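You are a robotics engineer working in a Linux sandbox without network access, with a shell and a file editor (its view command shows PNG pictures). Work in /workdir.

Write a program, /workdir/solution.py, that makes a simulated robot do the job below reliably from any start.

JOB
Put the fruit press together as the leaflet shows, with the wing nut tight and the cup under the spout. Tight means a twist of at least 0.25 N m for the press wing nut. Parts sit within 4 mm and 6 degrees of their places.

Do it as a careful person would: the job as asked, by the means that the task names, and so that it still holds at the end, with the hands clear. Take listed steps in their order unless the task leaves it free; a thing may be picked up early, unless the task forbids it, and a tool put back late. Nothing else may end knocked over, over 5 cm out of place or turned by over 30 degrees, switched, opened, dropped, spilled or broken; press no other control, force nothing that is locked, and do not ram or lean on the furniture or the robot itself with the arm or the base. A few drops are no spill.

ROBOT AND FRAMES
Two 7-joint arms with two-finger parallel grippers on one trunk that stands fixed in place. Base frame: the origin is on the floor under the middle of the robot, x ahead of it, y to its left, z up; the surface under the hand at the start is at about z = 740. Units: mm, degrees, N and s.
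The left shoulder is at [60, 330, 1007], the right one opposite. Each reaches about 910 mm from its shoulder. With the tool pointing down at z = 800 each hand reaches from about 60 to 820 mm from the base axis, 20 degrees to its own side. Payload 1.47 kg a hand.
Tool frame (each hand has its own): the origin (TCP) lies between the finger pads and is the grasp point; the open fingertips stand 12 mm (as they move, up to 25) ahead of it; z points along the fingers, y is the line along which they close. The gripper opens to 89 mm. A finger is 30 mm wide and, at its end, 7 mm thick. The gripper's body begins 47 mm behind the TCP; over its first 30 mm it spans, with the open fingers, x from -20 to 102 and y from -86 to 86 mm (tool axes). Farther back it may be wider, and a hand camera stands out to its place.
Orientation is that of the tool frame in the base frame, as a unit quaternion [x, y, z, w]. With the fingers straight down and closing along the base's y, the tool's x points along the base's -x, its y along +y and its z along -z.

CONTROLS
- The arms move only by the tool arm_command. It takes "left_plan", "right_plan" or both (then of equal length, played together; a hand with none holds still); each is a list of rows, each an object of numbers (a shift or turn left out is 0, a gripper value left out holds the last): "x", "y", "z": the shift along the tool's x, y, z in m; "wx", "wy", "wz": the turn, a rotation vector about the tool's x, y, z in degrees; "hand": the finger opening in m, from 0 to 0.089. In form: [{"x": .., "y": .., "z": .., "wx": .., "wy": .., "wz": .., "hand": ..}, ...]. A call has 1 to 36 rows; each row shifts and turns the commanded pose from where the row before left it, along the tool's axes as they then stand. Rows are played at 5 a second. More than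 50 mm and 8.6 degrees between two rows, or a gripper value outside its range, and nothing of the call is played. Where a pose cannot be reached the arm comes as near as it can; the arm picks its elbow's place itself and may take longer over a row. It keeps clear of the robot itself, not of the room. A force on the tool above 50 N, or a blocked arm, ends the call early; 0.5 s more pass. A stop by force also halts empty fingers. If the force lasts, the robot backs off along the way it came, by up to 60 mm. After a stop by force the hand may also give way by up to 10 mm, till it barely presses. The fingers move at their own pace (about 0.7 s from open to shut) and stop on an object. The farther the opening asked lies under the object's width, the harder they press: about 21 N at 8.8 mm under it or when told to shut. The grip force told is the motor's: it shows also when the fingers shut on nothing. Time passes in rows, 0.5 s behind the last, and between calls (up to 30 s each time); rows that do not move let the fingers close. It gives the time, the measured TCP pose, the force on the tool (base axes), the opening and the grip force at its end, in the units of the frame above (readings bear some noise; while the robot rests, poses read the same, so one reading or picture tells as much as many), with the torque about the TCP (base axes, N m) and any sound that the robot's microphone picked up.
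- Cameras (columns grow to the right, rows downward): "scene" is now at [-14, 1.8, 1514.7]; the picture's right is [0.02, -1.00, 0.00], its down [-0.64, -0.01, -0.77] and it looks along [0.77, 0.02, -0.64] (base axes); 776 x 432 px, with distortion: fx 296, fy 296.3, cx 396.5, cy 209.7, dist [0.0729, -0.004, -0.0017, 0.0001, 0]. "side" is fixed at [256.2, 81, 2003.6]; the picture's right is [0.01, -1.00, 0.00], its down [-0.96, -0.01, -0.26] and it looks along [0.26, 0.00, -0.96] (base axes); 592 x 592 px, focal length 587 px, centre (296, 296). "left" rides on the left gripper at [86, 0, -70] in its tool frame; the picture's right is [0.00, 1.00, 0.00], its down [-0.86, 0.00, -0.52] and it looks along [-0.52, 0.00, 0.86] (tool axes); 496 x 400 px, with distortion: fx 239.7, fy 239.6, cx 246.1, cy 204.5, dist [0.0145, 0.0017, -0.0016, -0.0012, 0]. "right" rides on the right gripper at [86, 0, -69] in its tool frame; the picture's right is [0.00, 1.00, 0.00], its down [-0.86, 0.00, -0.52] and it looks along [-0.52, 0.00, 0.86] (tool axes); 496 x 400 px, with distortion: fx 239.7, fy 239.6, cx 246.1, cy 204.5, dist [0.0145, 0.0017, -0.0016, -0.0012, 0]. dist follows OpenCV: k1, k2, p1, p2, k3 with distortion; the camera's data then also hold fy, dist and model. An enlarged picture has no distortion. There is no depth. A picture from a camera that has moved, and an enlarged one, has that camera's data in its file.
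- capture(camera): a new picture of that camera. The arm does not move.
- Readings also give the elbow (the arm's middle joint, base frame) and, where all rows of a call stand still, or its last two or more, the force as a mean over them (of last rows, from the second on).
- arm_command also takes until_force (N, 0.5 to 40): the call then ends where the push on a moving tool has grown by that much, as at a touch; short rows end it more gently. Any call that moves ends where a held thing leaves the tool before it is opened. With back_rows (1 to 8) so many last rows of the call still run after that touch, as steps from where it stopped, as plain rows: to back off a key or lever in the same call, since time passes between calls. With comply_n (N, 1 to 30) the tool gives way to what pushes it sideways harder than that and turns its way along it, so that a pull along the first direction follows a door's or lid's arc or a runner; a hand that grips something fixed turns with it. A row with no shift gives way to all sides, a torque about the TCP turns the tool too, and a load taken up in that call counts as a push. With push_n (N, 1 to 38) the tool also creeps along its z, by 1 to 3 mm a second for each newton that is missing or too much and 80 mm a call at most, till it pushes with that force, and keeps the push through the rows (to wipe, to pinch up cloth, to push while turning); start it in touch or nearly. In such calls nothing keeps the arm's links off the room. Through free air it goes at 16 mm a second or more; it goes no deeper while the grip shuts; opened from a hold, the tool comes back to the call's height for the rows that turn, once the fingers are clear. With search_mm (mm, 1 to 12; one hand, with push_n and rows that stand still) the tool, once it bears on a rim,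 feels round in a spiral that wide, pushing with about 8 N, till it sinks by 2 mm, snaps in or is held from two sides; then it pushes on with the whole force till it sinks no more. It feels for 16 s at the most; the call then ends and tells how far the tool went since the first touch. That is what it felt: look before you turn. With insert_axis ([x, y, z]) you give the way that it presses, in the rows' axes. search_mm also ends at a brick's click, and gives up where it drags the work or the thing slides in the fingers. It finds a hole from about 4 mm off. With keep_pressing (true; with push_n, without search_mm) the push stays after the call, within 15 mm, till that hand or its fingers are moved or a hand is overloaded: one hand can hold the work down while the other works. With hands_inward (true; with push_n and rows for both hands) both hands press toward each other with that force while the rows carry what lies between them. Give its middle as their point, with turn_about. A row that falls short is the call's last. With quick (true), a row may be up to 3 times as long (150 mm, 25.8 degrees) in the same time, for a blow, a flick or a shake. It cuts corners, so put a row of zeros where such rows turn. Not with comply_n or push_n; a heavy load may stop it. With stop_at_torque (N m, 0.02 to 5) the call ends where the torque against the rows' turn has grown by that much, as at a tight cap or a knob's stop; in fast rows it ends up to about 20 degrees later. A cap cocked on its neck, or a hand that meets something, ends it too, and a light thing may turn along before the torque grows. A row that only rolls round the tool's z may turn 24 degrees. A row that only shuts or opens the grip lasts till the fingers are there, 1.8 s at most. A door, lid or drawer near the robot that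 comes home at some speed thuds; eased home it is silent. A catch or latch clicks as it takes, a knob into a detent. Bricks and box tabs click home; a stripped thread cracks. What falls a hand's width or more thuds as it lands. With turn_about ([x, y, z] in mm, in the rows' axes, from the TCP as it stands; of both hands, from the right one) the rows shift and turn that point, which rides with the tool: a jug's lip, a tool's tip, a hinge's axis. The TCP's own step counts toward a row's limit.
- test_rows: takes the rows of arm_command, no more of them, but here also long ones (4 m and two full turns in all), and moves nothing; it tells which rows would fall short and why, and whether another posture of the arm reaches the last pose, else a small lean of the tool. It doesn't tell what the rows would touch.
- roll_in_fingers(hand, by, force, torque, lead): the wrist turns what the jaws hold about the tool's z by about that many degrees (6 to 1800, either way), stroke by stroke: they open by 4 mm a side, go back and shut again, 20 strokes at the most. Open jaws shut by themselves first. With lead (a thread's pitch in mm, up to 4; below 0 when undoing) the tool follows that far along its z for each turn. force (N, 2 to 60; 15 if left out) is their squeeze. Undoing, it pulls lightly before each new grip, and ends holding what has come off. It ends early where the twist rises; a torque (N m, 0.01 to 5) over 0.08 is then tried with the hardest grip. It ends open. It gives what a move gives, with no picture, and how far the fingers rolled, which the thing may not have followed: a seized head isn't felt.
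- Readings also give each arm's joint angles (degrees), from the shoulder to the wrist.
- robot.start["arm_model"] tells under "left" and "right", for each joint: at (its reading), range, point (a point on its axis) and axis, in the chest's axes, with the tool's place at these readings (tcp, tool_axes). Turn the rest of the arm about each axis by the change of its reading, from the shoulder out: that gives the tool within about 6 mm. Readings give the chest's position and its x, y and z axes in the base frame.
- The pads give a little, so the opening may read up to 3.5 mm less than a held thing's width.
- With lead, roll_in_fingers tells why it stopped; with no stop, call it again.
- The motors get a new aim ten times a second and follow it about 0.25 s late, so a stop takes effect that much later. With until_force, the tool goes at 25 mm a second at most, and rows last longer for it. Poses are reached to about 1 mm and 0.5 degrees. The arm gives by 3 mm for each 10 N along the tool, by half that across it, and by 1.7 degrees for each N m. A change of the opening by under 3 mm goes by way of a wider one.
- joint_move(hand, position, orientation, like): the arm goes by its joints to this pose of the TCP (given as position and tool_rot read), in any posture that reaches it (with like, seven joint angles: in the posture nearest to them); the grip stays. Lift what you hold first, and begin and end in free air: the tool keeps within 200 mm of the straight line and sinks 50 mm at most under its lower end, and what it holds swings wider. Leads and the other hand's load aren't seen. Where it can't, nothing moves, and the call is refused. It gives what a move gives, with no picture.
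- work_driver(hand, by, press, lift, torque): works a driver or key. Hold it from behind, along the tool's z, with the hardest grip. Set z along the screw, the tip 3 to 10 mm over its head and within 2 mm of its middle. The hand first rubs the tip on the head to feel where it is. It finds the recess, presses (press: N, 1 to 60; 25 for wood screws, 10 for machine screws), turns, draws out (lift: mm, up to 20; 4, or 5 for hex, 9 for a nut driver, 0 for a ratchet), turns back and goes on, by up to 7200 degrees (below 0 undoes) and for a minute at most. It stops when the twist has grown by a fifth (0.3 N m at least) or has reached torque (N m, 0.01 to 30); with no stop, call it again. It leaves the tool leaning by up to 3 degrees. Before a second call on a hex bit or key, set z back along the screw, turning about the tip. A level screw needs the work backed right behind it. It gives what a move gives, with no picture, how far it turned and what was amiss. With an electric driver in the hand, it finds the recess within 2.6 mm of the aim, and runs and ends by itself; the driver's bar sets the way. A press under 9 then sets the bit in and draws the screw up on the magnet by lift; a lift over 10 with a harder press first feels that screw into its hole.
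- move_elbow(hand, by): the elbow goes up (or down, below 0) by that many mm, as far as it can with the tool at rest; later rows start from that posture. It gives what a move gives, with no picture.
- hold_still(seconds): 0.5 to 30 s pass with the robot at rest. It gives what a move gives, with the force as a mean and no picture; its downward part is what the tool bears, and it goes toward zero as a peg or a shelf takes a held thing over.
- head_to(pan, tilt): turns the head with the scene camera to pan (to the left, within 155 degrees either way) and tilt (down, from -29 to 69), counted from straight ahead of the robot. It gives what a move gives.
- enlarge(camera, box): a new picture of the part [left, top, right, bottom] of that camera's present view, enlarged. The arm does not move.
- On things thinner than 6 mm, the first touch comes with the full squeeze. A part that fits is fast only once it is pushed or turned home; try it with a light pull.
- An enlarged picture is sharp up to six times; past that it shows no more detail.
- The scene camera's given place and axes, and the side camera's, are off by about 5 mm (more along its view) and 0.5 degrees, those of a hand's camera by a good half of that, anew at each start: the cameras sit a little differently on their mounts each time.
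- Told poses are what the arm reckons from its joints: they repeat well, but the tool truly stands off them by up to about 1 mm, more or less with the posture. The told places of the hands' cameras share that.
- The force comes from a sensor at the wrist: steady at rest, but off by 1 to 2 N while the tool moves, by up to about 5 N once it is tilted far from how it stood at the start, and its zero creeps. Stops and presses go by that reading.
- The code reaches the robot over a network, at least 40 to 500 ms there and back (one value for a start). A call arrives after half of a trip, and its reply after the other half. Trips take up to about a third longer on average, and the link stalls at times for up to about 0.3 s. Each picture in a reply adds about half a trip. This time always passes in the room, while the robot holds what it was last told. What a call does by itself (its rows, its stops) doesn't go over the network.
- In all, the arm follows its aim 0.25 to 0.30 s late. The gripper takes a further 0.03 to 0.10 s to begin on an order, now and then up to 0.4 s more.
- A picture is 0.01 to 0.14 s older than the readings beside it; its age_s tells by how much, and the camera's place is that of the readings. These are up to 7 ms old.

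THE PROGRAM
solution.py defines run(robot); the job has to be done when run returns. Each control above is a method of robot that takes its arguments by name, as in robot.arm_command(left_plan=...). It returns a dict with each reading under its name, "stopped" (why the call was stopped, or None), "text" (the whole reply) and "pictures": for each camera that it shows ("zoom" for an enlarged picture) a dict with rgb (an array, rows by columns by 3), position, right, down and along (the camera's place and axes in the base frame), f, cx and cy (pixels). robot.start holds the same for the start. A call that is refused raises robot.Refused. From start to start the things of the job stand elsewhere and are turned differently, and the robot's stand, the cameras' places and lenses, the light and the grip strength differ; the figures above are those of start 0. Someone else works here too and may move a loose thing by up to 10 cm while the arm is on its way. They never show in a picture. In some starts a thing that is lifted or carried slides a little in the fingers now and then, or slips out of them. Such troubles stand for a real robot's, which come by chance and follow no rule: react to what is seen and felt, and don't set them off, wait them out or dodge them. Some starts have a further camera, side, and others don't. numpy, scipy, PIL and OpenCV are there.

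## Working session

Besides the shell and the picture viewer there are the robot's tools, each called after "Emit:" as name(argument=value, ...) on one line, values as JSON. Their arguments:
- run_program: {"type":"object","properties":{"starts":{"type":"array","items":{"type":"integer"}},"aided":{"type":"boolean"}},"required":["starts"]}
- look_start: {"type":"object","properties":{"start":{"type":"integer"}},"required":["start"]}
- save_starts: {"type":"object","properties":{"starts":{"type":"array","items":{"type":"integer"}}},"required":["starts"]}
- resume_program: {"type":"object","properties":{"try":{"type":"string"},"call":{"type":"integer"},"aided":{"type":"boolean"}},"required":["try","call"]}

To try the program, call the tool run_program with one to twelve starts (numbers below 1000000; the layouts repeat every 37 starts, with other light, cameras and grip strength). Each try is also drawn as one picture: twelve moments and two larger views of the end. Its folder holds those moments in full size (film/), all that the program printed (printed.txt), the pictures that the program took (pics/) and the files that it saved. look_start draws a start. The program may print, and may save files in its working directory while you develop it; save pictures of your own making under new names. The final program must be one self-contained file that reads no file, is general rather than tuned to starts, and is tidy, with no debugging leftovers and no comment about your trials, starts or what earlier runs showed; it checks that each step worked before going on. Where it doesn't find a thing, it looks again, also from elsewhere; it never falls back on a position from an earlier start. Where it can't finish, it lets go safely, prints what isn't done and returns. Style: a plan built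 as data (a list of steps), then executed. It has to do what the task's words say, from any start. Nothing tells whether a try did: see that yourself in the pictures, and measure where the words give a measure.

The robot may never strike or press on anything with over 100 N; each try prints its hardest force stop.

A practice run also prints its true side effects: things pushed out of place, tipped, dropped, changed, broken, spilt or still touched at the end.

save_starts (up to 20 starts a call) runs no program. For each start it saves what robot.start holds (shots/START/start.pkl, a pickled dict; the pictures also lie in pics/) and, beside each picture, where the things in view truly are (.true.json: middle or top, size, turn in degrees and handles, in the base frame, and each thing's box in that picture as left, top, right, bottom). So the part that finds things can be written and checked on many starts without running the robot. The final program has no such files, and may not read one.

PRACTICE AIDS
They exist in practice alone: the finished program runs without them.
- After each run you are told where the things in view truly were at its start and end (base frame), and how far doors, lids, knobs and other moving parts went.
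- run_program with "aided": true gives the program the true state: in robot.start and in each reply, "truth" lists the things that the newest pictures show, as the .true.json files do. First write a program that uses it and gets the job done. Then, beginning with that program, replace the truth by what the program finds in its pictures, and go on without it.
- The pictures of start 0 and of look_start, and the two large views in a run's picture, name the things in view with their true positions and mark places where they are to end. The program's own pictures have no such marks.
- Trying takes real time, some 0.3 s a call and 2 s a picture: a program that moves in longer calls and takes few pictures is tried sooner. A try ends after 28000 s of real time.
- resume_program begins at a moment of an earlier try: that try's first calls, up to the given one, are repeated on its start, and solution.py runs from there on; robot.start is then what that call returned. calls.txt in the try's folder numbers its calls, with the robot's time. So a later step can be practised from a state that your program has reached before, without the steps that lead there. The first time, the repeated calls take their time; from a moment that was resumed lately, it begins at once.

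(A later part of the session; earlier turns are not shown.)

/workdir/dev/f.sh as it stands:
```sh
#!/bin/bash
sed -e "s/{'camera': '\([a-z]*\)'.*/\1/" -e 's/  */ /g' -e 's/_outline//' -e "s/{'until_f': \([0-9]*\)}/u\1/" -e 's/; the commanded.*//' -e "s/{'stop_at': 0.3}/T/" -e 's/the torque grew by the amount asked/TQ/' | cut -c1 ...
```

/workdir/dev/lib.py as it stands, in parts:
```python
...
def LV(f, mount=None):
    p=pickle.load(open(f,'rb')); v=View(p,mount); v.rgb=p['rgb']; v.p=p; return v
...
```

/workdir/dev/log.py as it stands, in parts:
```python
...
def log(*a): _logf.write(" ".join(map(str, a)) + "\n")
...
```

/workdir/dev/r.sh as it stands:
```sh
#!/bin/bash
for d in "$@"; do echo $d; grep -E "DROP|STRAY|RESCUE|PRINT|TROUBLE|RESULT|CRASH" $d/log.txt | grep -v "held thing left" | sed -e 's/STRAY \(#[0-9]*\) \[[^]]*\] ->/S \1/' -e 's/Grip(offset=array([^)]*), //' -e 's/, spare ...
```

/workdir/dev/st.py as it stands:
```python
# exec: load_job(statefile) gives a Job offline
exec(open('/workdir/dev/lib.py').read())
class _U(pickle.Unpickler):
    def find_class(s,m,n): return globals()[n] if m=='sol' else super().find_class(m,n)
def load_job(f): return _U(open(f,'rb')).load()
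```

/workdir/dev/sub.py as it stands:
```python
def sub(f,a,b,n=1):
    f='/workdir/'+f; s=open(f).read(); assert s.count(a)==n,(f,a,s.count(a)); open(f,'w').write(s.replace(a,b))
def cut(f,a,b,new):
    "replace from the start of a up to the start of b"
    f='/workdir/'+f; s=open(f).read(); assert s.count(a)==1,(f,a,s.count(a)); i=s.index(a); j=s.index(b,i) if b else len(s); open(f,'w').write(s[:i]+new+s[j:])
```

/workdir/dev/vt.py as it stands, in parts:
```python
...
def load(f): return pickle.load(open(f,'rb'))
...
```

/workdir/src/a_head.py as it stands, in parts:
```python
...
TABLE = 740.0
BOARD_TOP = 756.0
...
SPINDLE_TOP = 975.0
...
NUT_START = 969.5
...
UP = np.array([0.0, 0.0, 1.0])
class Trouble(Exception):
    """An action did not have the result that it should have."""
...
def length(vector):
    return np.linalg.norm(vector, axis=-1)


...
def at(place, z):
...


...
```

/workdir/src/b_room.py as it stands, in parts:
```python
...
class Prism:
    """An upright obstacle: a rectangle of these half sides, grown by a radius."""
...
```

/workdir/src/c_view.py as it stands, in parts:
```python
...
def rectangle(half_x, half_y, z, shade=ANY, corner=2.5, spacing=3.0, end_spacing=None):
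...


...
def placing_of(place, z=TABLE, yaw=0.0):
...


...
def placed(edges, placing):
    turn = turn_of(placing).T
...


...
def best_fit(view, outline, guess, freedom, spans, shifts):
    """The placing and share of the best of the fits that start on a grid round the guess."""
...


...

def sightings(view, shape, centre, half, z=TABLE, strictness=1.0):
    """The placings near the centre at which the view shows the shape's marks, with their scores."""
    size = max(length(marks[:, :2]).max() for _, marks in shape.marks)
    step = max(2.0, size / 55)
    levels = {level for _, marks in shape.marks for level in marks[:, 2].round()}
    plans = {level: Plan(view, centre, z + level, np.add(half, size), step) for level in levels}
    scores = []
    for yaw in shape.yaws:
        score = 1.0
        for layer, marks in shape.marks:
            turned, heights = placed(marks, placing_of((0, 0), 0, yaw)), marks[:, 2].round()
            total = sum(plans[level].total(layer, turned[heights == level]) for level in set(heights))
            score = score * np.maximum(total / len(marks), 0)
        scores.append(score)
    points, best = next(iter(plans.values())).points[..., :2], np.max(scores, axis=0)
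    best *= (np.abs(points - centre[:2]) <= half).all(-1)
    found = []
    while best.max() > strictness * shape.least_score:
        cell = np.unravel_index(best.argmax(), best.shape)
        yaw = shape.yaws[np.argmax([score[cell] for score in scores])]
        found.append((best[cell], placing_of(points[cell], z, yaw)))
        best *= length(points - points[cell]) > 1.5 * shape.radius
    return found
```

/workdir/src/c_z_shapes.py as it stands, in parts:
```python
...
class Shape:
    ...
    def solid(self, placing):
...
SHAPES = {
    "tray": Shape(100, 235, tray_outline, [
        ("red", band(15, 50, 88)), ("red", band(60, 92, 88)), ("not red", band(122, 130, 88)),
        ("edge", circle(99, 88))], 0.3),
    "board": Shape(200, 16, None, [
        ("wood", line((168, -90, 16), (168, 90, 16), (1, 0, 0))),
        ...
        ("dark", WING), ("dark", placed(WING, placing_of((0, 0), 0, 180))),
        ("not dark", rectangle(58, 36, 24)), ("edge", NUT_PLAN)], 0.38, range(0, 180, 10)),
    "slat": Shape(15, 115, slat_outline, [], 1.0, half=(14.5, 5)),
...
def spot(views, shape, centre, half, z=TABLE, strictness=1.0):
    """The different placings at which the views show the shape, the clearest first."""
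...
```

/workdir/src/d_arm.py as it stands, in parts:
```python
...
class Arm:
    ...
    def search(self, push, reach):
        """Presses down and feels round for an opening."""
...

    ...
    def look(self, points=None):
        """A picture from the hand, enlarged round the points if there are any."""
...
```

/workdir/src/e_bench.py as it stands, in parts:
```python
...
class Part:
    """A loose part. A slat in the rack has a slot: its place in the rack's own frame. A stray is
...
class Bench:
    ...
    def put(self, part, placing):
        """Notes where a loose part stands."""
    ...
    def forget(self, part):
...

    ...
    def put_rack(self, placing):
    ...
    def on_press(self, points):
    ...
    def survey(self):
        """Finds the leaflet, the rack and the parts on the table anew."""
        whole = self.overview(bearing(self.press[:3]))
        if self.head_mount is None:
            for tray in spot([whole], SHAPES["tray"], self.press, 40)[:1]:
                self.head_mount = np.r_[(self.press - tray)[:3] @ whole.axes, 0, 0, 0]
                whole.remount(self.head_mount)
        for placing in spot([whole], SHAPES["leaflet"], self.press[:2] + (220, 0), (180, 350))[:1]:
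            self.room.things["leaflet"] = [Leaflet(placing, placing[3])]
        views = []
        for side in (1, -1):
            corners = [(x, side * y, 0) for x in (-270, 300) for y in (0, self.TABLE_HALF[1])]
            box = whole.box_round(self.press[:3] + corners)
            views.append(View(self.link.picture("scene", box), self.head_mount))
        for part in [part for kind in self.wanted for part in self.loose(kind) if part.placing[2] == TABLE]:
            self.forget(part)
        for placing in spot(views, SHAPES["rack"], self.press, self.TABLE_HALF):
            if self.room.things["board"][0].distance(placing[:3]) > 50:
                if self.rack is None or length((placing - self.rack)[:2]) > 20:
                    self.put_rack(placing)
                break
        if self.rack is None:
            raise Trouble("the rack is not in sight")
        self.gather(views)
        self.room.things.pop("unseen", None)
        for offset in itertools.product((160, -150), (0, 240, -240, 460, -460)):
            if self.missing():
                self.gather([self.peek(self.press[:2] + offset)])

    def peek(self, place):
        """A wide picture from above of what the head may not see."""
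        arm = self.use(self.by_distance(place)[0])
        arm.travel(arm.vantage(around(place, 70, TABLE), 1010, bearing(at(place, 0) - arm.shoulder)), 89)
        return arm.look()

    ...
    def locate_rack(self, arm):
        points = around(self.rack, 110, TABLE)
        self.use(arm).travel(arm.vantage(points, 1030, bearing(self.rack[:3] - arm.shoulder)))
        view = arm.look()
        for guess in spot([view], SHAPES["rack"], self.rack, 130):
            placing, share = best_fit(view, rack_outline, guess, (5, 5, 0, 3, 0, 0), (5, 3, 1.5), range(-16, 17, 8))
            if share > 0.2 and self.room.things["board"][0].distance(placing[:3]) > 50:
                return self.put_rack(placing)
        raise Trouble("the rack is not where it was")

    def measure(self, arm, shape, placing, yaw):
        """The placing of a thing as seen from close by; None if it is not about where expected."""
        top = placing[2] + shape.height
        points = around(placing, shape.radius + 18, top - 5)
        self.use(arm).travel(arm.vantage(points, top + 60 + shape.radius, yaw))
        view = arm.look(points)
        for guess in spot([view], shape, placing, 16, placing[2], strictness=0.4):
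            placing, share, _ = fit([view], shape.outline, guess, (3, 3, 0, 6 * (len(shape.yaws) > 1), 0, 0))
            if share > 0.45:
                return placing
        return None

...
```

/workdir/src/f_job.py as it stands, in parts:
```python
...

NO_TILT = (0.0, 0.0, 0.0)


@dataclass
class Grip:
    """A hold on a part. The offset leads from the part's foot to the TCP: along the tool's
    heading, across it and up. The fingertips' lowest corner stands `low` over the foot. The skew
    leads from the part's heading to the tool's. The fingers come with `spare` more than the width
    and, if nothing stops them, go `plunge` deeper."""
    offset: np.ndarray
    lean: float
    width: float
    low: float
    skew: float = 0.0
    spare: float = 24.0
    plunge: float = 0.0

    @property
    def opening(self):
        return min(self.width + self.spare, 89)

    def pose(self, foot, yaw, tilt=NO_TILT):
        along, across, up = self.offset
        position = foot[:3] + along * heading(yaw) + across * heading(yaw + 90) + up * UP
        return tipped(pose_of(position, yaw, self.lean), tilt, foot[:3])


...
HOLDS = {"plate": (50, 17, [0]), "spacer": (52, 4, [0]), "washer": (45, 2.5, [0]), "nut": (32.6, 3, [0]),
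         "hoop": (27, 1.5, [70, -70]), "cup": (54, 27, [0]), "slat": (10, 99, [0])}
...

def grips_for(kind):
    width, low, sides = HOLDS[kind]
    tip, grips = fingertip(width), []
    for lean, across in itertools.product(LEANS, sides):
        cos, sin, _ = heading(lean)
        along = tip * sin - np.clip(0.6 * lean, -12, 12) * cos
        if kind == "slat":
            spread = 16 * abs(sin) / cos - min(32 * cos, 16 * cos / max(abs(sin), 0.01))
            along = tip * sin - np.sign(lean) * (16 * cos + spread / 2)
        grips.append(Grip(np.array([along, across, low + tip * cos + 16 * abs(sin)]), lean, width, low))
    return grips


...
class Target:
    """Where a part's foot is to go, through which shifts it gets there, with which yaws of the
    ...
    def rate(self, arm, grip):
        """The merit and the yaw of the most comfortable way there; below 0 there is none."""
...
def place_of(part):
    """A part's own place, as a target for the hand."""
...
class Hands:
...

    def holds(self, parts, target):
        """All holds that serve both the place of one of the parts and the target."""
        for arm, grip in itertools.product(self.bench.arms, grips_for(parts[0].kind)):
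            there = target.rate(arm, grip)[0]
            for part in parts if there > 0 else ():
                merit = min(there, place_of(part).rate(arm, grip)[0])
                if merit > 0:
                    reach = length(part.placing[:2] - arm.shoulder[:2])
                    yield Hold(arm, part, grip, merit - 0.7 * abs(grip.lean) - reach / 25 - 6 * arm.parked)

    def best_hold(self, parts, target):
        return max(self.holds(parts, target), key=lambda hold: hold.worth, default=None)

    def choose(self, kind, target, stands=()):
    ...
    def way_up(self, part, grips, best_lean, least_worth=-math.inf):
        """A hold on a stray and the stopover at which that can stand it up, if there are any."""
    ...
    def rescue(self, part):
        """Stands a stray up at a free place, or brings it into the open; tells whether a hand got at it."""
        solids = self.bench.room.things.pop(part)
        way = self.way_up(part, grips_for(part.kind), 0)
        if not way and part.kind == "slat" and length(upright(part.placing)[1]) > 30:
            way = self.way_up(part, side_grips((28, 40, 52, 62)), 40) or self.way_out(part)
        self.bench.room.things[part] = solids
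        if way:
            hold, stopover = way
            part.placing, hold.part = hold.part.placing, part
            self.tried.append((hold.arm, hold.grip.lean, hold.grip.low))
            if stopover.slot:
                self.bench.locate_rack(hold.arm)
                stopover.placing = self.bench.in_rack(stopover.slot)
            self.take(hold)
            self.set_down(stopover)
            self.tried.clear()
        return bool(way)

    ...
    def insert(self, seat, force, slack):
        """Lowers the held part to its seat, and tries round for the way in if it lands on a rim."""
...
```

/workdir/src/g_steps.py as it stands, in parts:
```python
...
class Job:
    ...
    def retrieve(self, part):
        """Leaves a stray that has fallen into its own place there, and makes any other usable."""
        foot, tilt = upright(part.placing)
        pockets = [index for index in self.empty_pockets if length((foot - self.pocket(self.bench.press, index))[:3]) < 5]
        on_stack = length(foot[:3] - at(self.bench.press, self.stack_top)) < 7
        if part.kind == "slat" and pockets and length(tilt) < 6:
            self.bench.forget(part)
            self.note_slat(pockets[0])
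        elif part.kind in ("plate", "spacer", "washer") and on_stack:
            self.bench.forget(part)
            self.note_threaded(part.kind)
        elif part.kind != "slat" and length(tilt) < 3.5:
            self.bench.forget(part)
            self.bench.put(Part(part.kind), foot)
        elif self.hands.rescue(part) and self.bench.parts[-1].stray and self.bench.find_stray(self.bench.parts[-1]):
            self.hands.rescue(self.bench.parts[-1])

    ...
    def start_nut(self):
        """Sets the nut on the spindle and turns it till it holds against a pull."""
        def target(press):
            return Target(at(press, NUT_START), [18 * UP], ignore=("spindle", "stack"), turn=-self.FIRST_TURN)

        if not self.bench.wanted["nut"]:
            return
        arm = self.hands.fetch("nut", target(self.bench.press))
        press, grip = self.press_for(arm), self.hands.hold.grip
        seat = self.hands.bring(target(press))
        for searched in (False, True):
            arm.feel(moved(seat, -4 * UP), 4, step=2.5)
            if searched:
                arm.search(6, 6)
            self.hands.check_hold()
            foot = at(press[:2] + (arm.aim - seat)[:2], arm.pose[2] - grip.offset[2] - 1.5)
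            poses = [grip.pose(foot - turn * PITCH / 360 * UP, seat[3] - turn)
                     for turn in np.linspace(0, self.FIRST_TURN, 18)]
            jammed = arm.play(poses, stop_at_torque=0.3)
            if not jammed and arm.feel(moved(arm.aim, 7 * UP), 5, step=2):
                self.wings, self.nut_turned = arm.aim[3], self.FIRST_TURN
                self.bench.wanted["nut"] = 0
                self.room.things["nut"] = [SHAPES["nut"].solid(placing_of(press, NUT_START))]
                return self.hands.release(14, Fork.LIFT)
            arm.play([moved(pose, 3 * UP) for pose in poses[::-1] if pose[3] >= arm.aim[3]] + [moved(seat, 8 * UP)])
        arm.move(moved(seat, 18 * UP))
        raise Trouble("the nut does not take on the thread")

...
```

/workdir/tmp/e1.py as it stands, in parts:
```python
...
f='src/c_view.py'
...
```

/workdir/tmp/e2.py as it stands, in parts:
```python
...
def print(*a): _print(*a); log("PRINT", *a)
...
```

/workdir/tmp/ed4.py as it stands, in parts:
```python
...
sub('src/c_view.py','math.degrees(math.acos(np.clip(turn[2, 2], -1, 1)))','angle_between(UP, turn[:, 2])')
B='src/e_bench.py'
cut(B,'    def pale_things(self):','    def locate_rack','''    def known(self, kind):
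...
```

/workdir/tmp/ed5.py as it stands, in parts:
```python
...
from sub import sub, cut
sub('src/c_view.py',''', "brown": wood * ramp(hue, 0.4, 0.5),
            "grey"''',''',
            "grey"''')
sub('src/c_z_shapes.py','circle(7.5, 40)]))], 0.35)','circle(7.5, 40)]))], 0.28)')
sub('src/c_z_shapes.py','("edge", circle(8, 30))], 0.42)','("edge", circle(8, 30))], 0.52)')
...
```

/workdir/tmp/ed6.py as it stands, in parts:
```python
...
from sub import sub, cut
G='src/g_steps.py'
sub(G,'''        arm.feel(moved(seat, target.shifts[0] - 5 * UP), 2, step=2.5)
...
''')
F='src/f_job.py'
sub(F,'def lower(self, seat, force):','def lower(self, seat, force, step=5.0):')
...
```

```bash
cd /workdir && cat dev/lib.py dev/log.py dev/sub.py dev/pk.py; ls runs | tail -30; dev/r.sh runs/031*
```

```text
import glob as _g, pickle, sys, json
for _f in sorted(_g.glob('/workdir/src/[a-z]_*.py')): exec(compile(open(_f).read(), _f, 'exec'))
sys.path.insert(0,'/workdir/dev')
from vt import sheet
np.set_printoptions(suppress=True, linewidth=200, precision=2)
def LV(f, mount=None):
    p=pickle.load(open(f,'rb')); v=View(p,mount); v.rgb=p['rgb']; v.p=p; return v
def draw(v, edges, k=1, col=(0,255,0)):
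    im=(255*(v.rgb[:,:,::-1]/255.)**0.7).astype('u1'); im=cv2.resize(im,None,fx=k,fy=k,interpolation=cv2.INTER_CUBIC)
    for u in v.project(edges[:,:3]):
        if np.abs(u).max()<3000: cv2.circle(im,(int(round(((u[0]+.5)*k-.5)*16)),int(round(((u[1]+.5)*k-.5)*16))),14,col,-1,cv2.LINE_AA,4)
    return im

# ======== dev only
import pickle as _pk, time as _tm
_logf = open('log.txt', 'w', buffering=1)
def log(*a): _logf.write(" ".join(map(str, a)) + "\n")
_call = Link.call
LAST = [None]
def _logged(self, control, **a):
    r = _call(self, control, **a)
    Link.n = getattr(Link, "n", 0) + 1; LAST[0] = r
    for k, p in r.get("pictures", {}).items():
        q = dict(p); q["cam"] = a.get("camera"); q["truth"] = r.get("truth"); q["readings"] = {k: v for k, v in self.readings.items() if k not in ("pictures", "text", "truth", "arm_model")}
        _pk.dump(q, open("p%03d.pkl" % Link.n, "wb"))
    if control == "arm_command":
        h = "left" if "left_plan" in a else "right"
        e = Rotation.from_quat(r[h + "_tool_rot"]).as_euler("ZYX", degrees=True); e[2] = wrap(e[2] - 180)
        extra = [l for l in r["text"].split("\n") if not l.startswith(("left_", "right_", "time_s", "chest", "head", "stopped in")) and "joints allow" not in l]
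        if abs(e[1]) + abs(e[2]) > 42: extra.append(np.round(r[h + "_joint angles"]).astype(int).tolist())
        log("  #%d t%.0f %s n%d %s p%s e%s F%s M%s w%s %s %s" % (Link.n, r["time_s"], h[0], len(a[h + "_plan"]), {k[:7]: v for k, v in a.items() if "plan" not in k and k != "insert_axis"} or "", r[h + "_position"], e.round(1), r[h + "_force"], r[h + "_moment"], r[h + "_grip_width"], (r["stopped"] or "").replace("the force on the tool changed by as much as was asked; the commanded pose now", "TOUCH@").split("@")[0].replace("stopped in ", "").replace(" (right hand)", "").replace(" (left hand)", "")[:200], extra or ""))
    else:
        log("  #%d %s %s" % (Link.n, control, {k: np.round(v).tolist() if k in ("position", "pan") else v for k, v in a.items() if k not in ("orientation", "like")}), *([r["stopped"]] if r.get("stopped") else []))
    return r
Link.call = _logged
np.set_printoptions(suppress=True, linewidth=200, precision=2)
import sys as _sys, types as _ty, io as _io, base64 as _b64, zlib as _zl, traceback as _tb
def _register():
    m = _ty.ModuleType("sol"); m.__dict__.update(globals()); _sys.modules["sol"] = m
    for v in list(globals().values()):
        if isinstance(v, type) and v.__module__ in (__name__, "builtins", "sol") and v.__name__ in globals() and getattr(v, "__qualname__", "") not in dir(__builtins__) and not v.__module__.startswith(("scipy", "coll")):
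            try: v.__module__ = "sol"
            except TypeError: pass
def save_state(job):
    _register(); link = job.bench.link; robot, readings = link.robot, link.readings; link.robot = link.readings = None
    ims = [a.lens.image for a in job.bench.arms]
    for a in job.bench.arms: a.lens.image = None
    try: _pk.dump(job, open("state_%d.pkl" % Link.n, "wb"))
    finally: link.robot, link.readings = robot, readings
    log("STATE", Link.n)
def load_state(robot):
    _register(); job = _pk.loads(_zl.decompress(_b64.b64decode(STATE))); Link.n = STATE_N
    job.bench.link.robot, job.bench.link.readings = robot, robot.start
    for a in job.bench.arms: log("resumed off", (a.pose - a.aim).round(1)); a.aim = a.pose
    return job
def truth(job, *names):
    for t in job.bench.link.readings.get("truth", []):
        if any(n in t.get("name", "") for n in names): log("   truth", t)
_fit, _best_fit = fit, best_fit
def best_fit(view, outline, guess, *a):
    global fit
    keep, fit = fit, _fit
    r = _best_fit(view, outline, guess, *a); fit = keep
    log("   fit", outline.__name__, r[0][:6].round(1), "moved", (r[0] - guess)[:4].round(1), "share %.2f" % r[1]); return r
def fit(views, outline, guess, *a, **k):
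    r = _fit(views, outline, guess, *a, **k); log("   fit", outline.__name__, r[0][:6].round(1), "moved", (r[0] - guess)[:4].round(1), "share %.2f" % r[1]); return r
_bfit = Body.fit
def _body_fit(self, views, guess):
    global fit
    keep, fit = fit, _fit
    p, sh = _bfit(self, views, guess); fit = keep; c = p[:3] + turn_of(p) @ UP * self.edges[:, 2].max() / 2
    t = min(LAST[0].get("truth") or [dict(centre=(0, 0, 0), name="", tilt=0)], key=lambda t: length(t["centre"] - c))
    log("   STRAY #%d" % Link.n, guess.round(1).tolist(), "->", p.round(1), "share %.2f tilt %.0f" % (sh, length(upright(p)[1])), "| truth", t["name"], (c - t["centre"]).round(1), t["tilt"]); return p, sh
Body.fit = _body_fit
_take = Hands.take
def _logged_take(self, hold):
    if hold.part.stray: log("   RESCUE", hold.arm.side, hold.grip, "worth %.0f" % hold.worth); save_state(JOB[0]) if "JOB" in globals() else None
    return _take(self, hold)
Hands.take = _logged_take
def sub(f,a,b,n=1):
    f='/workdir/'+f; s=open(f).read(); assert s.count(a)==n,(f,a,s.count(a)); open(f,'w').write(s.replace(a,b))
def cut(f,a,b,new):
    "replace from the start of a up to the start of b"
    f='/workdir/'+f; s=open(f).read(); assert s.count(a)==1,(f,a,s.count(a)); i=s.index(a); j=s.index(b,i) if b else len(s); open(f,'w').write(s[:i]+new+s[j:])
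# python3 dev/pk.py run cols scale n n n -> tmp/s.png
import sys,pickle,cv2,numpy as np
d=sys.argv[1]; cols=int(sys.argv[2]); sc=float(sys.argv[3]); ims=[]
for n in sys.argv[4:]:
    im=pickle.load(open('%s/p%03d.pkl'%(d,int(n)),'rb'))['rgb'][...,::-1]; im=(255*(im/255.)**0.75).astype('u1')
    im=cv2.resize(im,(int(496*sc),int(400*sc))); cv2.putText(im,n,(4,16),0,0.55,(0,255,0),2); ims.append(im)
while len(ims)%cols: ims.append(0*ims[0])
cv2.imwrite('/workdir/tmp/s.png',np.vstack([np.hstack(ims[k:k+cols]) for k in range(0,len(ims),cols)]))
022_start47
022_start55
023_start39
023_start40
023_start43
023_start45
023_start48
023_start50
024_start38
024_start51
024_start52
024_start53
024_start54
024_start56
025_start74
025_start76
025_start77
025_start79
026_start75
026_start78
027_start75
028_start75
029_start74
029_start77
030_start80
030_start89
031_start76
031_start79
031_start82
031_start85
runs/031_start76
PRINT put spacer 1 on the spindle: the spacer has been moved
DROP spacer [467 3 908.]
 S #117 [550 -34 739 -59 -1 0.9] 0.82 tilt 2 | truth spacer block [ -31 -201 -0.7] 0
DROP slat [ 443 258 1084.]
 S #179 [366 222 845 120 82 82.6] 0.75 tilt 89 | [-0 2 -1.6] 89
PRINT stand slat 12 in its pocket: no slat is at hand
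 S #298 [366 222 846 126 82 88 ] 0.72 tilt 90 | [-0 1 -1.5] 89
PRINT stand slat 12 in its pocket: no slat is at hand
 S #306 [366 221 850 142 81 103.6] 0.75 tilt 92 | [-0 1 0.8] 89
PRINT stand slat 12 in its pocket: no slat is at hand
 S #330 [456 293 847 137 80 -80.8] 0.77 tilt 89 | [-0 1 0.4] 89
PRINT stand slat 12 in its pocket: no slat is at hand
 S #353 [457 293 847 132 83 -85.6] 0.75 tilt 90 | [ 0 1 -0.1] 89
PRINT stand slat 12 in its pocket: no slat is at hand
 S #376 [456 293 847 131 82 -87.1] 0.73 tilt 90 | [-0 2 -0.4] 89
PRINT stand slat 12 in its pocket: no slat is at hand
 S #400 [457 293 847 135 86 -83.1] 0.77 tilt 90 | [ 0 1 -0.1] 89
PRINT stand slat 12 in its pocket: no slat is at hand
PRINT GAVE UP stand slat 12 in its pocket
runs/031_start79
DROP plate [ 458 92 1016.]
 S #57 [ 439 40 756 -109 0 -0.2] 0.82 tilt 0 | truth pressing plate [-0 0 0.2] 0
DROP spacer [ 458 135 1020.]
 S #96 [413 99 756 147 -0 0.6] 0.90 tilt 1 | truth spacer block [-0 0 0.1] 0
PRINT put spacer 1 on the spindle: the spacer has been moved
 S #147 [409 103 755 132 -0 0.8] 0.88 tilt 1 | truth spacer block [ 0 0 -0.6] 0
DROP spacer [ 511 162 1048.]
 S #209 [ 369 -228 739 -69 0 0.1] 0.90 tilt 0 | truth spacer block [ -39 -331 -16.9] 0
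PRINT stand slat 1 in its pocket: the rack is not where it was
PRINT stand slat 1 in its pocket: the rack is not where it was
PRINT stand slat 1 in its pocket: the rack is not where it was
PRINT stand slat 1 in its pocket: the rack is not where it was
PRINT stand slat 1 in its pocket: the rack is not where it was
PRINT stand slat 1 in its pocket: the rack is not where it was
PRINT stand slat 1 in its pocket: the rack is not where it was
PRINT GAVE UP stand slat 1 in its pocket
runs/031_start82
DROP spacer [ 412 198 1020.]
 S #89 [407 200 855 160 0 0.2] 0.94 tilt 0 | truth spacer block [ 0 -0 -0.3] 0
DROP spacer [ 406 201 1016.]
 S #128 [407 201 915 -54 -0 0 ] 0.93 tilt 0 | truth spacer block [ 0 -0 -0.2] 0
DROP slat [ 465 240 1048.]
 S #187 [464 250 832 -21 0 0.1] 0.77 tilt 0 | [ 0 -0 -0.8] 0
 RESCUE left lean=0, width=10, low=99, skew=0 worth 4
DROP slat [480 410 975.]
 S #291 [541 315 744 113 -1 90.2] 0.92 tilt 90 | [ 0 -0 -0.3] 90
 RESCUE left lean=-62, width=29, low=31, skew=90 worth -4
DROP washer [ 384 348 1069.]
 S #387 [362 368 738 102 0 -4.2] 0.92 tilt 4 | [ -9 105 -129.6] 1
PRINT put the washer on the spindle: no washer is at hand
 S #396 [362 368 738 102 0 -3.7] 0.89 tilt 4 | [ -9 105 -129.3] 1
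PRINT put the washer on the spindle: no washer is at hand
 S #413 [362 368 738 102 0 -3.9] 0.93 tilt 4 | [ -9 105 -129.8] 1
PRINT put the washer on the spindle: no washer is at hand
 S #430 [362 368 738 102 0 -3.9] 0.94 tilt 4 | [ -9 105 -129.7] 1
PRINT put the washer on the spindle: no washer is at hand
 S #447 [362 368 739 102 0 -3.8] 0.92 tilt 4 | [ -9 104 -128.7] 1
PRINT put the washer on the spindle: no washer is at hand
 S #464 [362 368 738 102 0 -3.8] 0.93 tilt 4 | [ -9 105 -129.7] 1
PRINT put the washer on the spindle: no washer is at hand
PRINT GAVE UP put the washer on the spindle
runs/031_start85
DROP slat [ 375 97 1077.]
 S #240 [475 522 750 178 78 -90.6] 0.44 tilt 90 | [ 71 234 -122.7] 0
 S #257 [312 426 749 2 83 93 ] 0.47 tilt 90 | [ -55 147 -124 ] 0
 S #266 [312 339 749 -1 82 -90.5] 0.38 tilt 90 | [ -54 174 -123.8] 0
 S #275 [312 371 749 0 82 -89 ] 0.40 tilt 90 | [ -54 207 -123.4] 0
PRINT stand slat 12 in its pocket: no slat is at hand
 S #330 [ 474 421 769 -154 79 115.6] 0.30 tilt 94 | [ 71 248 -107.9] 0
 S #336 [475 506 750 179 77 -90.2] 0.43 tilt 90 | [ 71 218 -122.4] 0
 S #353 [311 312 748 1 83 -87.7] 0.46 tilt 90 | [ -55 147 -124.2] 0
 S #362 [312 340 747 9 82 -79.4] 0.43 tilt 89 | [ -54 176 -123.8] 0
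 S #371 [313 368 749 -0 81 -90.4] 0.42 tilt 90 | [ -54 203 -123.7] 0
PRINT stand slat 12 in its pocket: no slat is at hand
 S #428 [474 419 750 179 78 89.9] 0.44 tilt 90 | [ 71 245 -123 ] 0
 S #434 [474 512 750 179 76 -89.7] 0.42 tilt 90 | [ 71 224 -122.8] 0
 S #451 [311 311 748 0 83 -88.6] 0.44 tilt 90 | [ -55 147 -124.1] 0
 S #459 [312 341 748 2 82 -87.3] 0.42 tilt 90 | [ -55 177 -124.5] 0
 S #467 [313 372 749 -1 79 -90.4] 0.41 tilt 90 | [ -53 208 -123.4] 0
PRINT stand slat 12 in its pocket: no slat is at hand
 S #514 [372 103 814 -32 -1 2.7] 0.67 tilt 3 | [ 1 1 -0.8] 0
 RESCUE left lean=0, width=10, low=99, skew=0 worth 4
DROP hoop [512 -65 914.]
 S #578 [ 556 -175 739 -84 -0 0.2] 0.91 tilt 0 | [ 117 -277 -126.7] 0
PRINT start the wing nut: the nut is not where it was
 S #632 [ 301 612 741 -153 -0 -0.3] 0.79 tilt 1 | [-101 381 -116.5] 0
```

```bash
cd /workdir && grep -n "rack_outline\|stand slat 1 \|STATE" runs/031_start79/log.txt | dev/f.sh | head -30; cat dev/surv.py; ls runs/031_start79 | grep state
```

```text
44:STATE 29
96:STATE 70
161:STATE 120
284:STATE 227
303:STATE 241
304:== stand slat 1 in its pocket
307: fit rack [489. 317. 740. 0.9 0. 0. ] moved [ 2. -7.7 0. -2.1] share 0.21
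308:PRINT stand slat 1 in its pocket: the rack is not where it was
311: fit rack [489.2 303.9 740. 0.9 0. 0. ] moved [ 2.1 -20.8 0. -2.1] share 0.20
312:PRINT stand slat 1 in its pocket: the rack is not where it was
325: fit rack [488.4 316.1 740. 1.6 0. 0. ] moved [ 1.4 -8.6 0. -1.4] share 0.20
326:PRINT stand slat 1 in its pocket: the rack is not where it was
339: fit rack [489.1 303.6 740. 1. 0. 0. ] moved [ 2.1 -21.1 0. -2. ] share 0.24
340:PRINT stand slat 1 in its pocket: the rack is not where it was
353: fit rack [489. 303.4 740. 1.2 0. 0. ] moved [ 2. -21.3 0. -1.8] share 0.20
354:PRINT stand slat 1 in its pocket: the rack is not where it was
367: fit rack [489.2 304.1 740. 1.2 0. 0. ] moved [ 2.2 -20.6 0. -1.8] share 0.20
368:PRINT stand slat 1 in its pocket: the rack is not where it was
381: fit rack [488.4 315.9 740. 1.3 0. 0. ] moved [ 1.4 -8.8 0. -1.7] share 0.20
382:PRINT stand slat 1 in its pocket: the rack is not where it was
383:PRINT GAVE UP stand slat 1 in its pocket
384:STATE 300
# survey margins over all runs: python3 dev/surv.py [kinds]
exec(open('/workdir/dev/st.py').read())
import re,os
from multiprocessing import Pool
KINDS=sys.argv[1:] or ['plate','spacer','hoop','washer','nut','cup','rack']
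def one(d):
    L=open(d+'/log.txt').read(); m=re.search(r'STATE (\d+)',L)
    if not m or 'resumed' in L or d[5:8] in('024','025'): return
    n=[int(k) for k in re.findall(r"#(\d+) enlarge \{'camera': 'scene'",L[:m.start()])][-2:]
    try: b=load_job(d+'/state_%s.pkl'%m.group(1)).bench
    except Exception as e: return
    V=[LV(d+'/p%03d.pkl'%k,b.head_mount) for k in n]; out=[]
    for kind in KINDS:
        true=[b.rack] if kind=='rack' else [p.placing for p in b.parts if p.kind==kind]
        S=[s for v in V for s in sightings(v,SHAPES[kind],b.press,b.TABLE_HALF,TABLE,0.3)]
        S=[s for s in S if kind=='rack' or not b.on_press(np.linspace(at(s[1],TABLE+SHAPES[kind].height),V[0].eye,80))]
        t=min([max([s for s,p in S if length((p-q)[:2])<25]+[0]) for q in true]+[9]); f=max([s for s,p in S if all(length((p-q)[:2])>=25 for q in true)]+[0])
        out.append((t,f))
    return d[5:],out
with Pool(2) as P: R=[r for r in P.map(one,sorted(_g.glob('runs/0[2-9]*')),1) if r]
for k,kind in enumerate(KINDS):
    T=sorted((r[1][k][0],r[0]) for r in R); F=sorted(((r[1][k][1],r[0]) for r in R),reverse=True)
    print(kind,'thr',SHAPES[kind].least_score,'true',' '.join('%.2f(%s)'%(s,n[1:3]+n[9:]) for s,n in T[:7]),'med %.2f'%T[len(T)//2][0],'| false',' '.join('%.2f(%s)'%(s,n[1:3]+n[9:]) for s,n in F[:3]))
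print(len(R))
state_120.pkl
state_227.pkl
state_241.pkl
state_29.pkl
state_300.pkl
state_70.pkl
```

```bash
cd /workdir && cat > tmp/rk.py <<'E'
exec(open('/workdir/dev/st.py').read())
import re,os
from multiprocessing import Pool
def one(d):
    L=open(d+'/log.txt').read()
    m=re.search(r"#(\d+) capture [^\n]*\n +fit rack_outline (\[[^\]]*\])[^\n]*share ([\d.]+)",L)
    if not m or 'resumed' in L: return
    n=int(m.group(1)); st=[int(k) for k in re.findall(r'STATE (\d+)',L) if int(k)<n]
    if not st: return
    try: b=load_job(d+'/state_%s.pkl'%st[-1]).bench
    except Exception as e: return
    p=pickle.load(open(d+'/p%03d.pkl'%n,'rb')); arm=[a for a in b.arms if a.side==p['cam']][0]
    v=LV(d+'/p%03d.pkl'%n,arm.mount)
    sl=np.array([t['centre'][:2] for t in p['truth'] if 'slat' in t['name']]); true=sl.mean(0) if len(sl)==12 else np.full(2,np.nan)
    out='%s n=%d survey err %s'%(d[5:],len(sl),(b.rack[:2]-true).round(0))
    for name,g in [('own',b.rack)]+[('s%.2f'%s,q) for s,q in sightings(v,SHAPES['rack'],b.rack,130)]:
        q,sh=best_fit(v,rack_outline,g,(5,5,0,3,0,0),(5,3,1.5),range(-16,17,8)); out+=' | %s %s>%s %.2f'%(name,(g[:2]-true).round(0),(q[:2]-true).round(0),sh)
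    return re.sub(r'\. *',' ',re.sub(r'(\d)\.(\d)',r'\1,\2',out)).replace('[ ','[')
with Pool(2) as P:
    for r in P.map(one,sorted(_g.glob('runs/0[2-9]*')),1):
        if r: print(re.sub(' +',' ',r))
E
time python3 tmp/rk.py; python3 dev/surv.py rack
```

```text
020_start0 n=12 survey err [4 -1 ] | own [4 -1 ]>[2 -0 ] 0,48 | s0,31 [12 0 ]>[2 -0 ] 0,48
020_start9 n=12 survey err [-18 -1 ] | own [-18 -1 ]>[1 -1 ] 0,38 | s0,29 [2 0 ]>[1 -1 ] 0,38
021_start0 n=12 survey err [4 -1 ] | own [4 -1 ]>[2 -1 ] 0,48 | s0,32 [12 0 ]>[2 -1 ] 0,49
021_start12 n=12 survey err [-1 -4 ] | own [-1 -4 ]>[0 0 ] 0,49 | s0,31 [10 4 ]>[0 0 ] 0,49
021_start5 n=12 survey err [2 2 ] | own [2 2 ]>[1 -0 ] 0,43 | s0,25 [10 10 ]>[1 -0 ] 0,43
021_start9 n=12 survey err [-18 -1 ] | own [-18 -1 ]>[1 -0 ] 0,40 | s0,29 [2 0 ]>[1 -0 ] 0,40
022_start41 n=12 survey err [-1 6 ] | own [-1 6 ]>[0 -1 ] 0,39 | s0,31 [10 -2 ]>[0 -1 ] 0,39
022_start44 n=12 survey err [6 2 ] | own [6 2 ]>[1 -0 ] 0,41 | s0,32 [11 -2 ]>[1 -0 ] 0,42
022_start47 n=12 survey err [-22 -2 ] | own [-22 -2 ]>[2 0 ] 0,49 | s0,27 [2 -0 ]>[2 0 ] 0,49
022_start55 n=12 survey err [4 -1 ] | own [4 -1 ]>[2 0 ] 0,50 | s0,36 [12 0 ]>[2 0 ] 0,50
023_start39 n=12 survey err [1 8 ] | own [1 8 ]>[1 -1 ] 0,42 | s0,28 [9 0 ]>[1 -1 ] 0,42
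023_start40 n=12 survey err [0 -3 ] | own [0 -3 ]>[2 -0 ] 0,38 | s0,26 [11 2 ]>[2 -0 ] 0,37
023_start43 n=12 survey err [-1 1 ] | own [-1 1 ]>[1 -0 ] 0,34 | s0,32 [10 3 ]>[1 -0 ] 0,35
023_start45 n=12 survey err [-4 3 ] | own [-4 3 ]>[0 -0 ] 0,53 | s0,29 [1 2 ]>[0 -0 ] 0,53
023_start48 n=12 survey err [5 -0 ] | own [5 -0 ]>[0 -1 ] 0,49 | s0,33 [9 1 ]>[0 -1 ] 0,49
023_start50 n=12 survey err [-3 1 ] | own [-3 1 ]>[1 -1 ] 0,42 | s0,33 [2 -0 ]>[1 -1 ] 0,41
026_start75 n=12 survey err [-1 3 ] | own [-1 3 ]>[0 1 ] 0,50 | s0,29 [-2 2 ]>[0 1 ] 0,49
031_start76 n=12 survey err [-1 6 ] | own [-1 6 ]>[2 1 ] 0,44 | s0,26 [10 1 ]>[2 1 ] 0,43
031_start79 n=12 survey err [2 -1 ] | own [2 -1 ]>[1 1 ] 0,39 | s0,26 [-15 -106 ]>[-14 -113 ] 0,21
031_start82 n=12 survey err [3 -3 ] | own [3 -3 ]>[2 -1 ] 0,54 | s0,31 [1 -1 ]>[2 -1 ] 0,55
031_start85 n=12 survey err [5 6 ] | own [5 6 ]>[0 -0 ] 0,36 | s0,32 [10 1 ]>[0 -0 ] 0,36
rack thr 0.12 true 0.32(2974) 0.32(2247) 0.34(2350) 0.34(219) 0.35(209) 0.36(200) 0.36(210) med 0.40 | false 0.30(2244) 0.28(2247) 0.23(2350)
26
real	0m21.990s
user	0m41.290s
sys	0m0.231s
```

```bash
cd /workdir && python3 - <<'E'
import sys; sys.path.insert(0,'dev')
from sub import *
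cut('src/e_bench.py','''        view = arm.look()
        for guess in spot([view], SHAPES["rack"], self.rack, 130):''','''    def measure(self, arm''','''        view = arm.look()
        fits = [best_fit(view, rack_outline, guess, (5, 5, 0, 3, 0, 0), (5, 3, 1.5), range(-16, 17, 8))
                for guess in (self.rack, *self.spot_rack([view], self.rack, 130))]
        placing, share = max(fits, key=lambda found: found[1])
        if share < 0.27:
            raise Trouble("the rack is not where it was")
        self.put_rack(placing)

''')
cut('src/e_bench.py','''        for placing in spot(views, SHAPES["rack"], self.press, self.TABLE_HALF):''','''        if self.rack is None:
            raise Trouble("the rack is not in sight")''','''        for placing in self.spot_rack(views, self.press, self.TABLE_HALF)[:1]:
            if self.rack is None or length((placing - self.rack)[:2]) > 30:
                self.put_rack(placing)
''')
sub('src/e_bench.py','''    def peek(self, place):''','''    def spot_rack(self, views, centre, half):
        """Placings at which the views show the rack, the clearest first. The board has its colour too."""
        seen = [each for view in views for each in sightings(view, SHAPES["rack"], centre, half, apart=40)]
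        return [placing for _, placing in sorted(seen, key=lambda each: -each[0])
                if not self.on_press(placed(rectangle(98, 66, 0), placing)[:, :3])][:3]

    def peek(self, place):''')
sub('src/c_view.py','def sightings(view, shape, centre, half, z=TABLE, strictness=1.0):','def sightings(view, shape, centre, half, z=TABLE, strictness=1.0, apart=None):')
sub('src/c_view.py','> 1.5 * shape.radius\n    return found','> (apart or 1.5 * shape.radius)\n    return found')
E
cat > tmp/rk2.py <<'E'
exec(open('/workdir/dev/st.py').read())
import re,os
from multiprocessing import Pool
def one(d):
    L=open(d+'/log.txt').read(); m=re.search(r'STATE (\d+)',L)
    if not m or 'resumed' in L or d[5:8] in('024','025'): return
    n=[int(k) for k in re.findall(r"#(\d+) enlarge \{'camera': 'scene'",L[:m.start()])][-2:]
    try: b=load_job(d+'/state_%s.pkl'%m.group(1)).bench
    except Exception as e: return
    V=[LV(d+'/p%03d.pkl'%k,b.head_mount) for k in n]
    S=sorted([s for v in V for s in sightings(v,SHAPES['rack'],b.press,b.TABLE_HALF,apart=40)],key=lambda s:-s[0])
    S=[s for s in S if not b.on_press(placed(rectangle(98, 66, 0), s[1])[:, :3])][:4]
    return d[5:]+' '+' | '.join('%.2f %s'%(s,(p-b.rack)[[0,1,3]].round().astype(int)) for s,p in S)
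with Pool(2) as P:
    for r in P.map(one,sorted(_g.glob('runs/0[2-9]*')),1):
        if r: print(re.sub(' +',' ',r))
E
python3 tmp/rk2.py
```

```text
020_start0 0.36 [-3 -3 0] | 0.22 [ 13 -41 -87] | 0.17 [ 16 -82 -87] | 0.15 [-41 41 -60]
020_start9 0.35 [0 0 0] | 0.24 [ 28 -38 87] | 0.16 [ 34 60 -69] | 0.14 [ 69 -38 87]
021_start0 0.36 [-3 -3 0] | 0.22 [ 13 -41 -87] | 0.17 [ 16 -82 -87] | 0.15 [-41 41 -60]
021_start12 0.41 [0 0 0] | 0.25 [-9 0 0] | 0.19 [ 34 -25 -90] | 0.15 [ 9 -63 0]
021_start5 0.41 [-3 0 0] | 0.31 [-3 0 0] | 0.21 [ 13 -38 87] | 0.20 [ 16 -38 87]
021_start9 0.34 [0 0 0] | 0.24 [ 28 -34 87] | 0.16 [ 34 60 -69] | 0.13 [ 69 -38 87]
022_start41 0.51 [-3 0 0] | 0.32 [ 28 44 -90] | 0.30 [ 31 -34 -87] | 0.18 [-13 41 3]
022_start44 0.36 [-3 0 0] | 0.21 [ 16 -38 -87] | 0.20 [ 22 47 -81] | 0.17 [ 63 53 -87]
022_start47 0.32 [0 0 0] | 0.24 [ 31 -31 -87] | 0.20 [-3 0 0] | 0.16 [ 31 -72 -93]
022_start55 0.43 [0 0 0] | 0.24 [ 25 -34 -90] | 0.17 [ 22 47 -78] | 0.15 [-22 -44 -90]
023_start39 0.40 [0 0 0] | 0.26 [ 34 -34 -90] | 0.20 [-13 -3 0] | 0.17 [ -6 -41 0]
023_start40 0.38 [0 0 0] | 0.22 [ 0 -6 0] | 0.19 [ 16 -38 -87] | 0.16 [ 0 -50 0]
023_start43 0.44 [0 0 0] | 0.34 [-3 0 0] | 0.27 [ 44 -28 -90] | 0.18 [ 38 34 -90]
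023_start45 0.38 [ 0 -3 0] | 0.22 [-13 -19 0] | 0.18 [ -3 -56 87] | 0.17 [ 38 -19 3]
023_start48 0.42 [0 0 0] | 0.42 [3 0 0] | 0.29 [ 28 -47 87] | 0.24 [ 28 -47 87]
023_start50 0.34 [0 0 0] | 0.24 [ 28 -50 87] | 0.17 [ -6 -72 -3] | 0.12 [ 6 69 0]
026_start75 0.48 [ 0 -3 0] | 0.30 [ 22 50 -90] | 0.26 [ 38 -31 -90] | 0.18 [-41 34 -87]
026_start78 0.48 [0 0 0] | 0.29 [ 31 44 -90] | 0.28 [ 28 -31 -84] | 0.20 [-28 44 -87]
029_start74 0.32 [-9 -3 2] | 0.21 [ 6 -44 -88] | 0.15 [ 13 -85 -88] | 0.14 [ 50 -35 -91]
029_start77 0.37 [ 4 1 -1] | 0.23 [ 7 -8 -1] | 0.19 [ 35 -40 86] | 0.16 [ 7 -49 -1]
030_start80 0.44 [1 4 1] | 0.32 [-8 4 1] | 0.25 [ 29 -30 -89] | 0.16 [-8 70 1]
030_start89 0.39 [-1 -1 -1] | 0.32 [ 12 -48 89] | 0.19 [30 24 89] | 0.17 [ 52 -14 -1]
031_start76 0.41 [0 0 0] | 0.25 [ 38 -34 -90] | 0.21 [-9 0 0] | 0.17 [ -6 -47 0]
031_start79 0.44 [0 0 0] | 0.39 [0 0 0] | 0.23 [ 28 -34 87] | 0.22 [ 28 -34 87]
031_start82 0.36 [0 0 0] | 0.23 [ -9 -13 0] | 0.20 [ -6 -53 90] | 0.16 [ -6 -56 90]
031_start85 0.42 [0 0 0] | 0.34 [0 0 0] | 0.30 [ 25 -44 87] | 0.26 [ 19 -44 87]
```

```bash
cd /workdir && python3 - <<'E'
import sys; sys.path.insert(0,'dev')
from sub import *
cut('src/e_bench.py','''        for placing in self.spot_rack(views, self.press, self.TABLE_HALF)[:1]:''','''        if self.rack is None:
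            raise Trouble("the rack is not in sight")''','''        racks = self.spot_rack(views, self.press, self.TABLE_HALF)
        if racks and (self.rack is None or all(length((rack - self.rack)[:2]) > 30 for rack in racks)):
            self.put_rack(racks[0])
''')
sub('src/f_job.py','''def grips_for(kind):
    width, low, sides = HOLDS[kind]''','''def grips_for(kind, spare=WIDE):
    width, low, sides = HOLDS[kind]''')
sub('src/f_job.py','''16 * abs(sin)]), lean, width, low))''','''16 * abs(sin)]), lean, width, low, spare=spare))''')
sub('src/f_job.py','''NO_TILT = (0.0, 0.0, 0.0)
''','''NO_TILT = (0.0, 0.0, 0.0)
WIDE, NARROW = 24.0, 9.0
''')
sub('src/f_job.py','    spare: float = 24.0\n','    spare: float = WIDE\n')
sub('src/f_job.py','''    def holds(self, parts, target):''','''    def holds(self, parts, target, spare=WIDE):''')
sub('src/f_job.py','''grips_for(parts[0].kind)):''','''grips_for(parts[0].kind, spare)):''')
sub('src/f_job.py','''        return max(self.holds(parts, target), key=lambda hold: hold.worth, default=None)
''','''        holds = list(self.holds(parts, target)) or self.holds(parts, target, NARROW)
        return max(holds, key=lambda hold: hold.worth, default=None)
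''')
sub('src/f_job.py','''        way = self.way_up(part, grips_for(part.kind), 0)
''','''        way = self.way_up(part, grips_for(part.kind) + grips_for(part.kind, NARROW), 0)
''')
sub('src/g_steps.py','''        elif part.kind != "slat" and length(tilt) < 3.5:
            self.bench.forget(part)
''','''        elif part.kind != "slat" and length(tilt) < max(3.5, math.degrees(3 / SHAPES[part.kind].radius)):
            foot[2] = next((z for z in (TABLE, BOARD_TOP) if abs(foot[2] - z) < 3), foot[2])
            self.bench.forget(part)
''')
E
grep -n STATE runs/031_start82/log.txt | tail -4; cat > tmp/w82.py <<'E'
exec(open('/workdir/dev/st.py').read())
job=load_job(sorted(_g.glob('runs/031_start82/state_*.pkl'),key=lambda f:int(f.split('_')[-1][:-4]))[-1]); b=job.bench
for p in b.parts: print(p.kind,p.placing,p.stray)
w=[p for p in b.parts if p.kind=='washer'][0]; b.forget(w); w=Part('washer'); b.put(w,placing_of((362,368)))
print(b.press,b.rack)
for arm in b.arms:
    for sp in (24,9,6): print(arm.side,sp,[(g.lean,round(place_of(w).rate(arm,g)[0])) for g in grips_for('washer',sp)])
t=Target(at(b.press, job.stack_top), [(SPINDLE_TOP + 14 - job.stack_top) * UP], ignore=("tray", "stack"))
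h=job.hands.best_hold([w],t); print(h and (h.arm.side,h.grip,h.worth))
E
python3 tmp/w82.py
```

```text
442:STATE 326
461:STATE 340
482:STATE 355
622:STATE 470
washer [362.64 368.06 738.31 102.08   0.67  -3.77] True
nut [306.12 391.73 740.    80.     0.     0.  ] False
cup [303.1  -67.29 740.     0.     0.     0.  ] False
[407.1  200.71 740.   269.     0.     0.  ] [483.01 487.66 740.    63.01   0.     0.  ]
left 24 [(0, -1), (-12, -1), (-25, -4), (-38, -1), (20, -3), (32, -1), (40, -12)]
left 9 [(0, -1), (-12, -1), (-25, -4), (-38, -1), (20, -3), (32, -1), (40, -12)]
left 6 [(0, -1), (-12, -1), (-25, -4), (-38, -1), (20, -3), (32, -1), (40, -12)]
right 24 [(0, -41), (-12, -1), (-25, -1), (-38, -1), (20, -8), (32, -6), (40, -2)]
right 9 [(0, -41), (-12, -1), (-25, -1), (-38, -1), (20, -8), (32, -6), (40, -2)]
right 6 [(0, -41), (-12, -1), (-25, -1), (-38, -1), (20, -8), (32, -6), (40, -2)]
None
```

```bash
cd /workdir && python3 - <<'E'
import sys; sys.path.insert(0,'dev')
from sub import *
sub('src/c_z_shapes.py','''0.38, range(0, 180, 10)),''','''0.38, range(0, 180, 10), (46, 17)),''')
sub('src/g_steps.py','''[SHAPES["nut"].solid(placing_of(press, NUT_START))]''','''[Prism(press, NUT_START + SHAPES["nut"].height, SHAPES["nut"].radius)]''')
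E
sed -i 's/^print(b.press,b.rack)/n=b.loose("nut")[0]; b.put(n,n.placing)/' tmp/w82.py; python3 tmp/w82.py
```

```text
washer [362.64 368.06 738.31 102.08   0.67  -3.77] True
nut [306.12 391.73 740.    80.     0.     0.  ] False
cup [303.1  -67.29 740.     0.     0.     0.  ] False
left 24 [(0, -1), (-12, -1), (-25, -4), (-38, -1), (20, -3), (32, -1), (40, -10)]
left 9 [(0, -1), (-12, -1), (-25, -4), (-38, -1), (20, -1), (32, 11), (40, -10)]
left 6 [(0, 1), (-12, -1), (-25, -4), (-38, -1), (20, 1), (32, 10), (40, -10)]
right 24 [(0, -41), (-12, -1), (-25, -1), (-38, -1), (20, -8), (32, -6), (40, -2)]
right 9 [(0, -41), (-12, -1), (-25, -1), (-38, -1), (20, -8), (32, -6), (40, -2)]
right 6 [(0, -41), (-12, -1), (-25, -1), (-38, -1), (20, -8), (32, -6), (40, -2)]
('left', Grip(offset=array([ 2.28,  0.  , 30.92]), lean=32, width=45, low=2.5, skew=0.0, spare=9.0, plunge=0.0), np.float64(-29.687720636571413))
```

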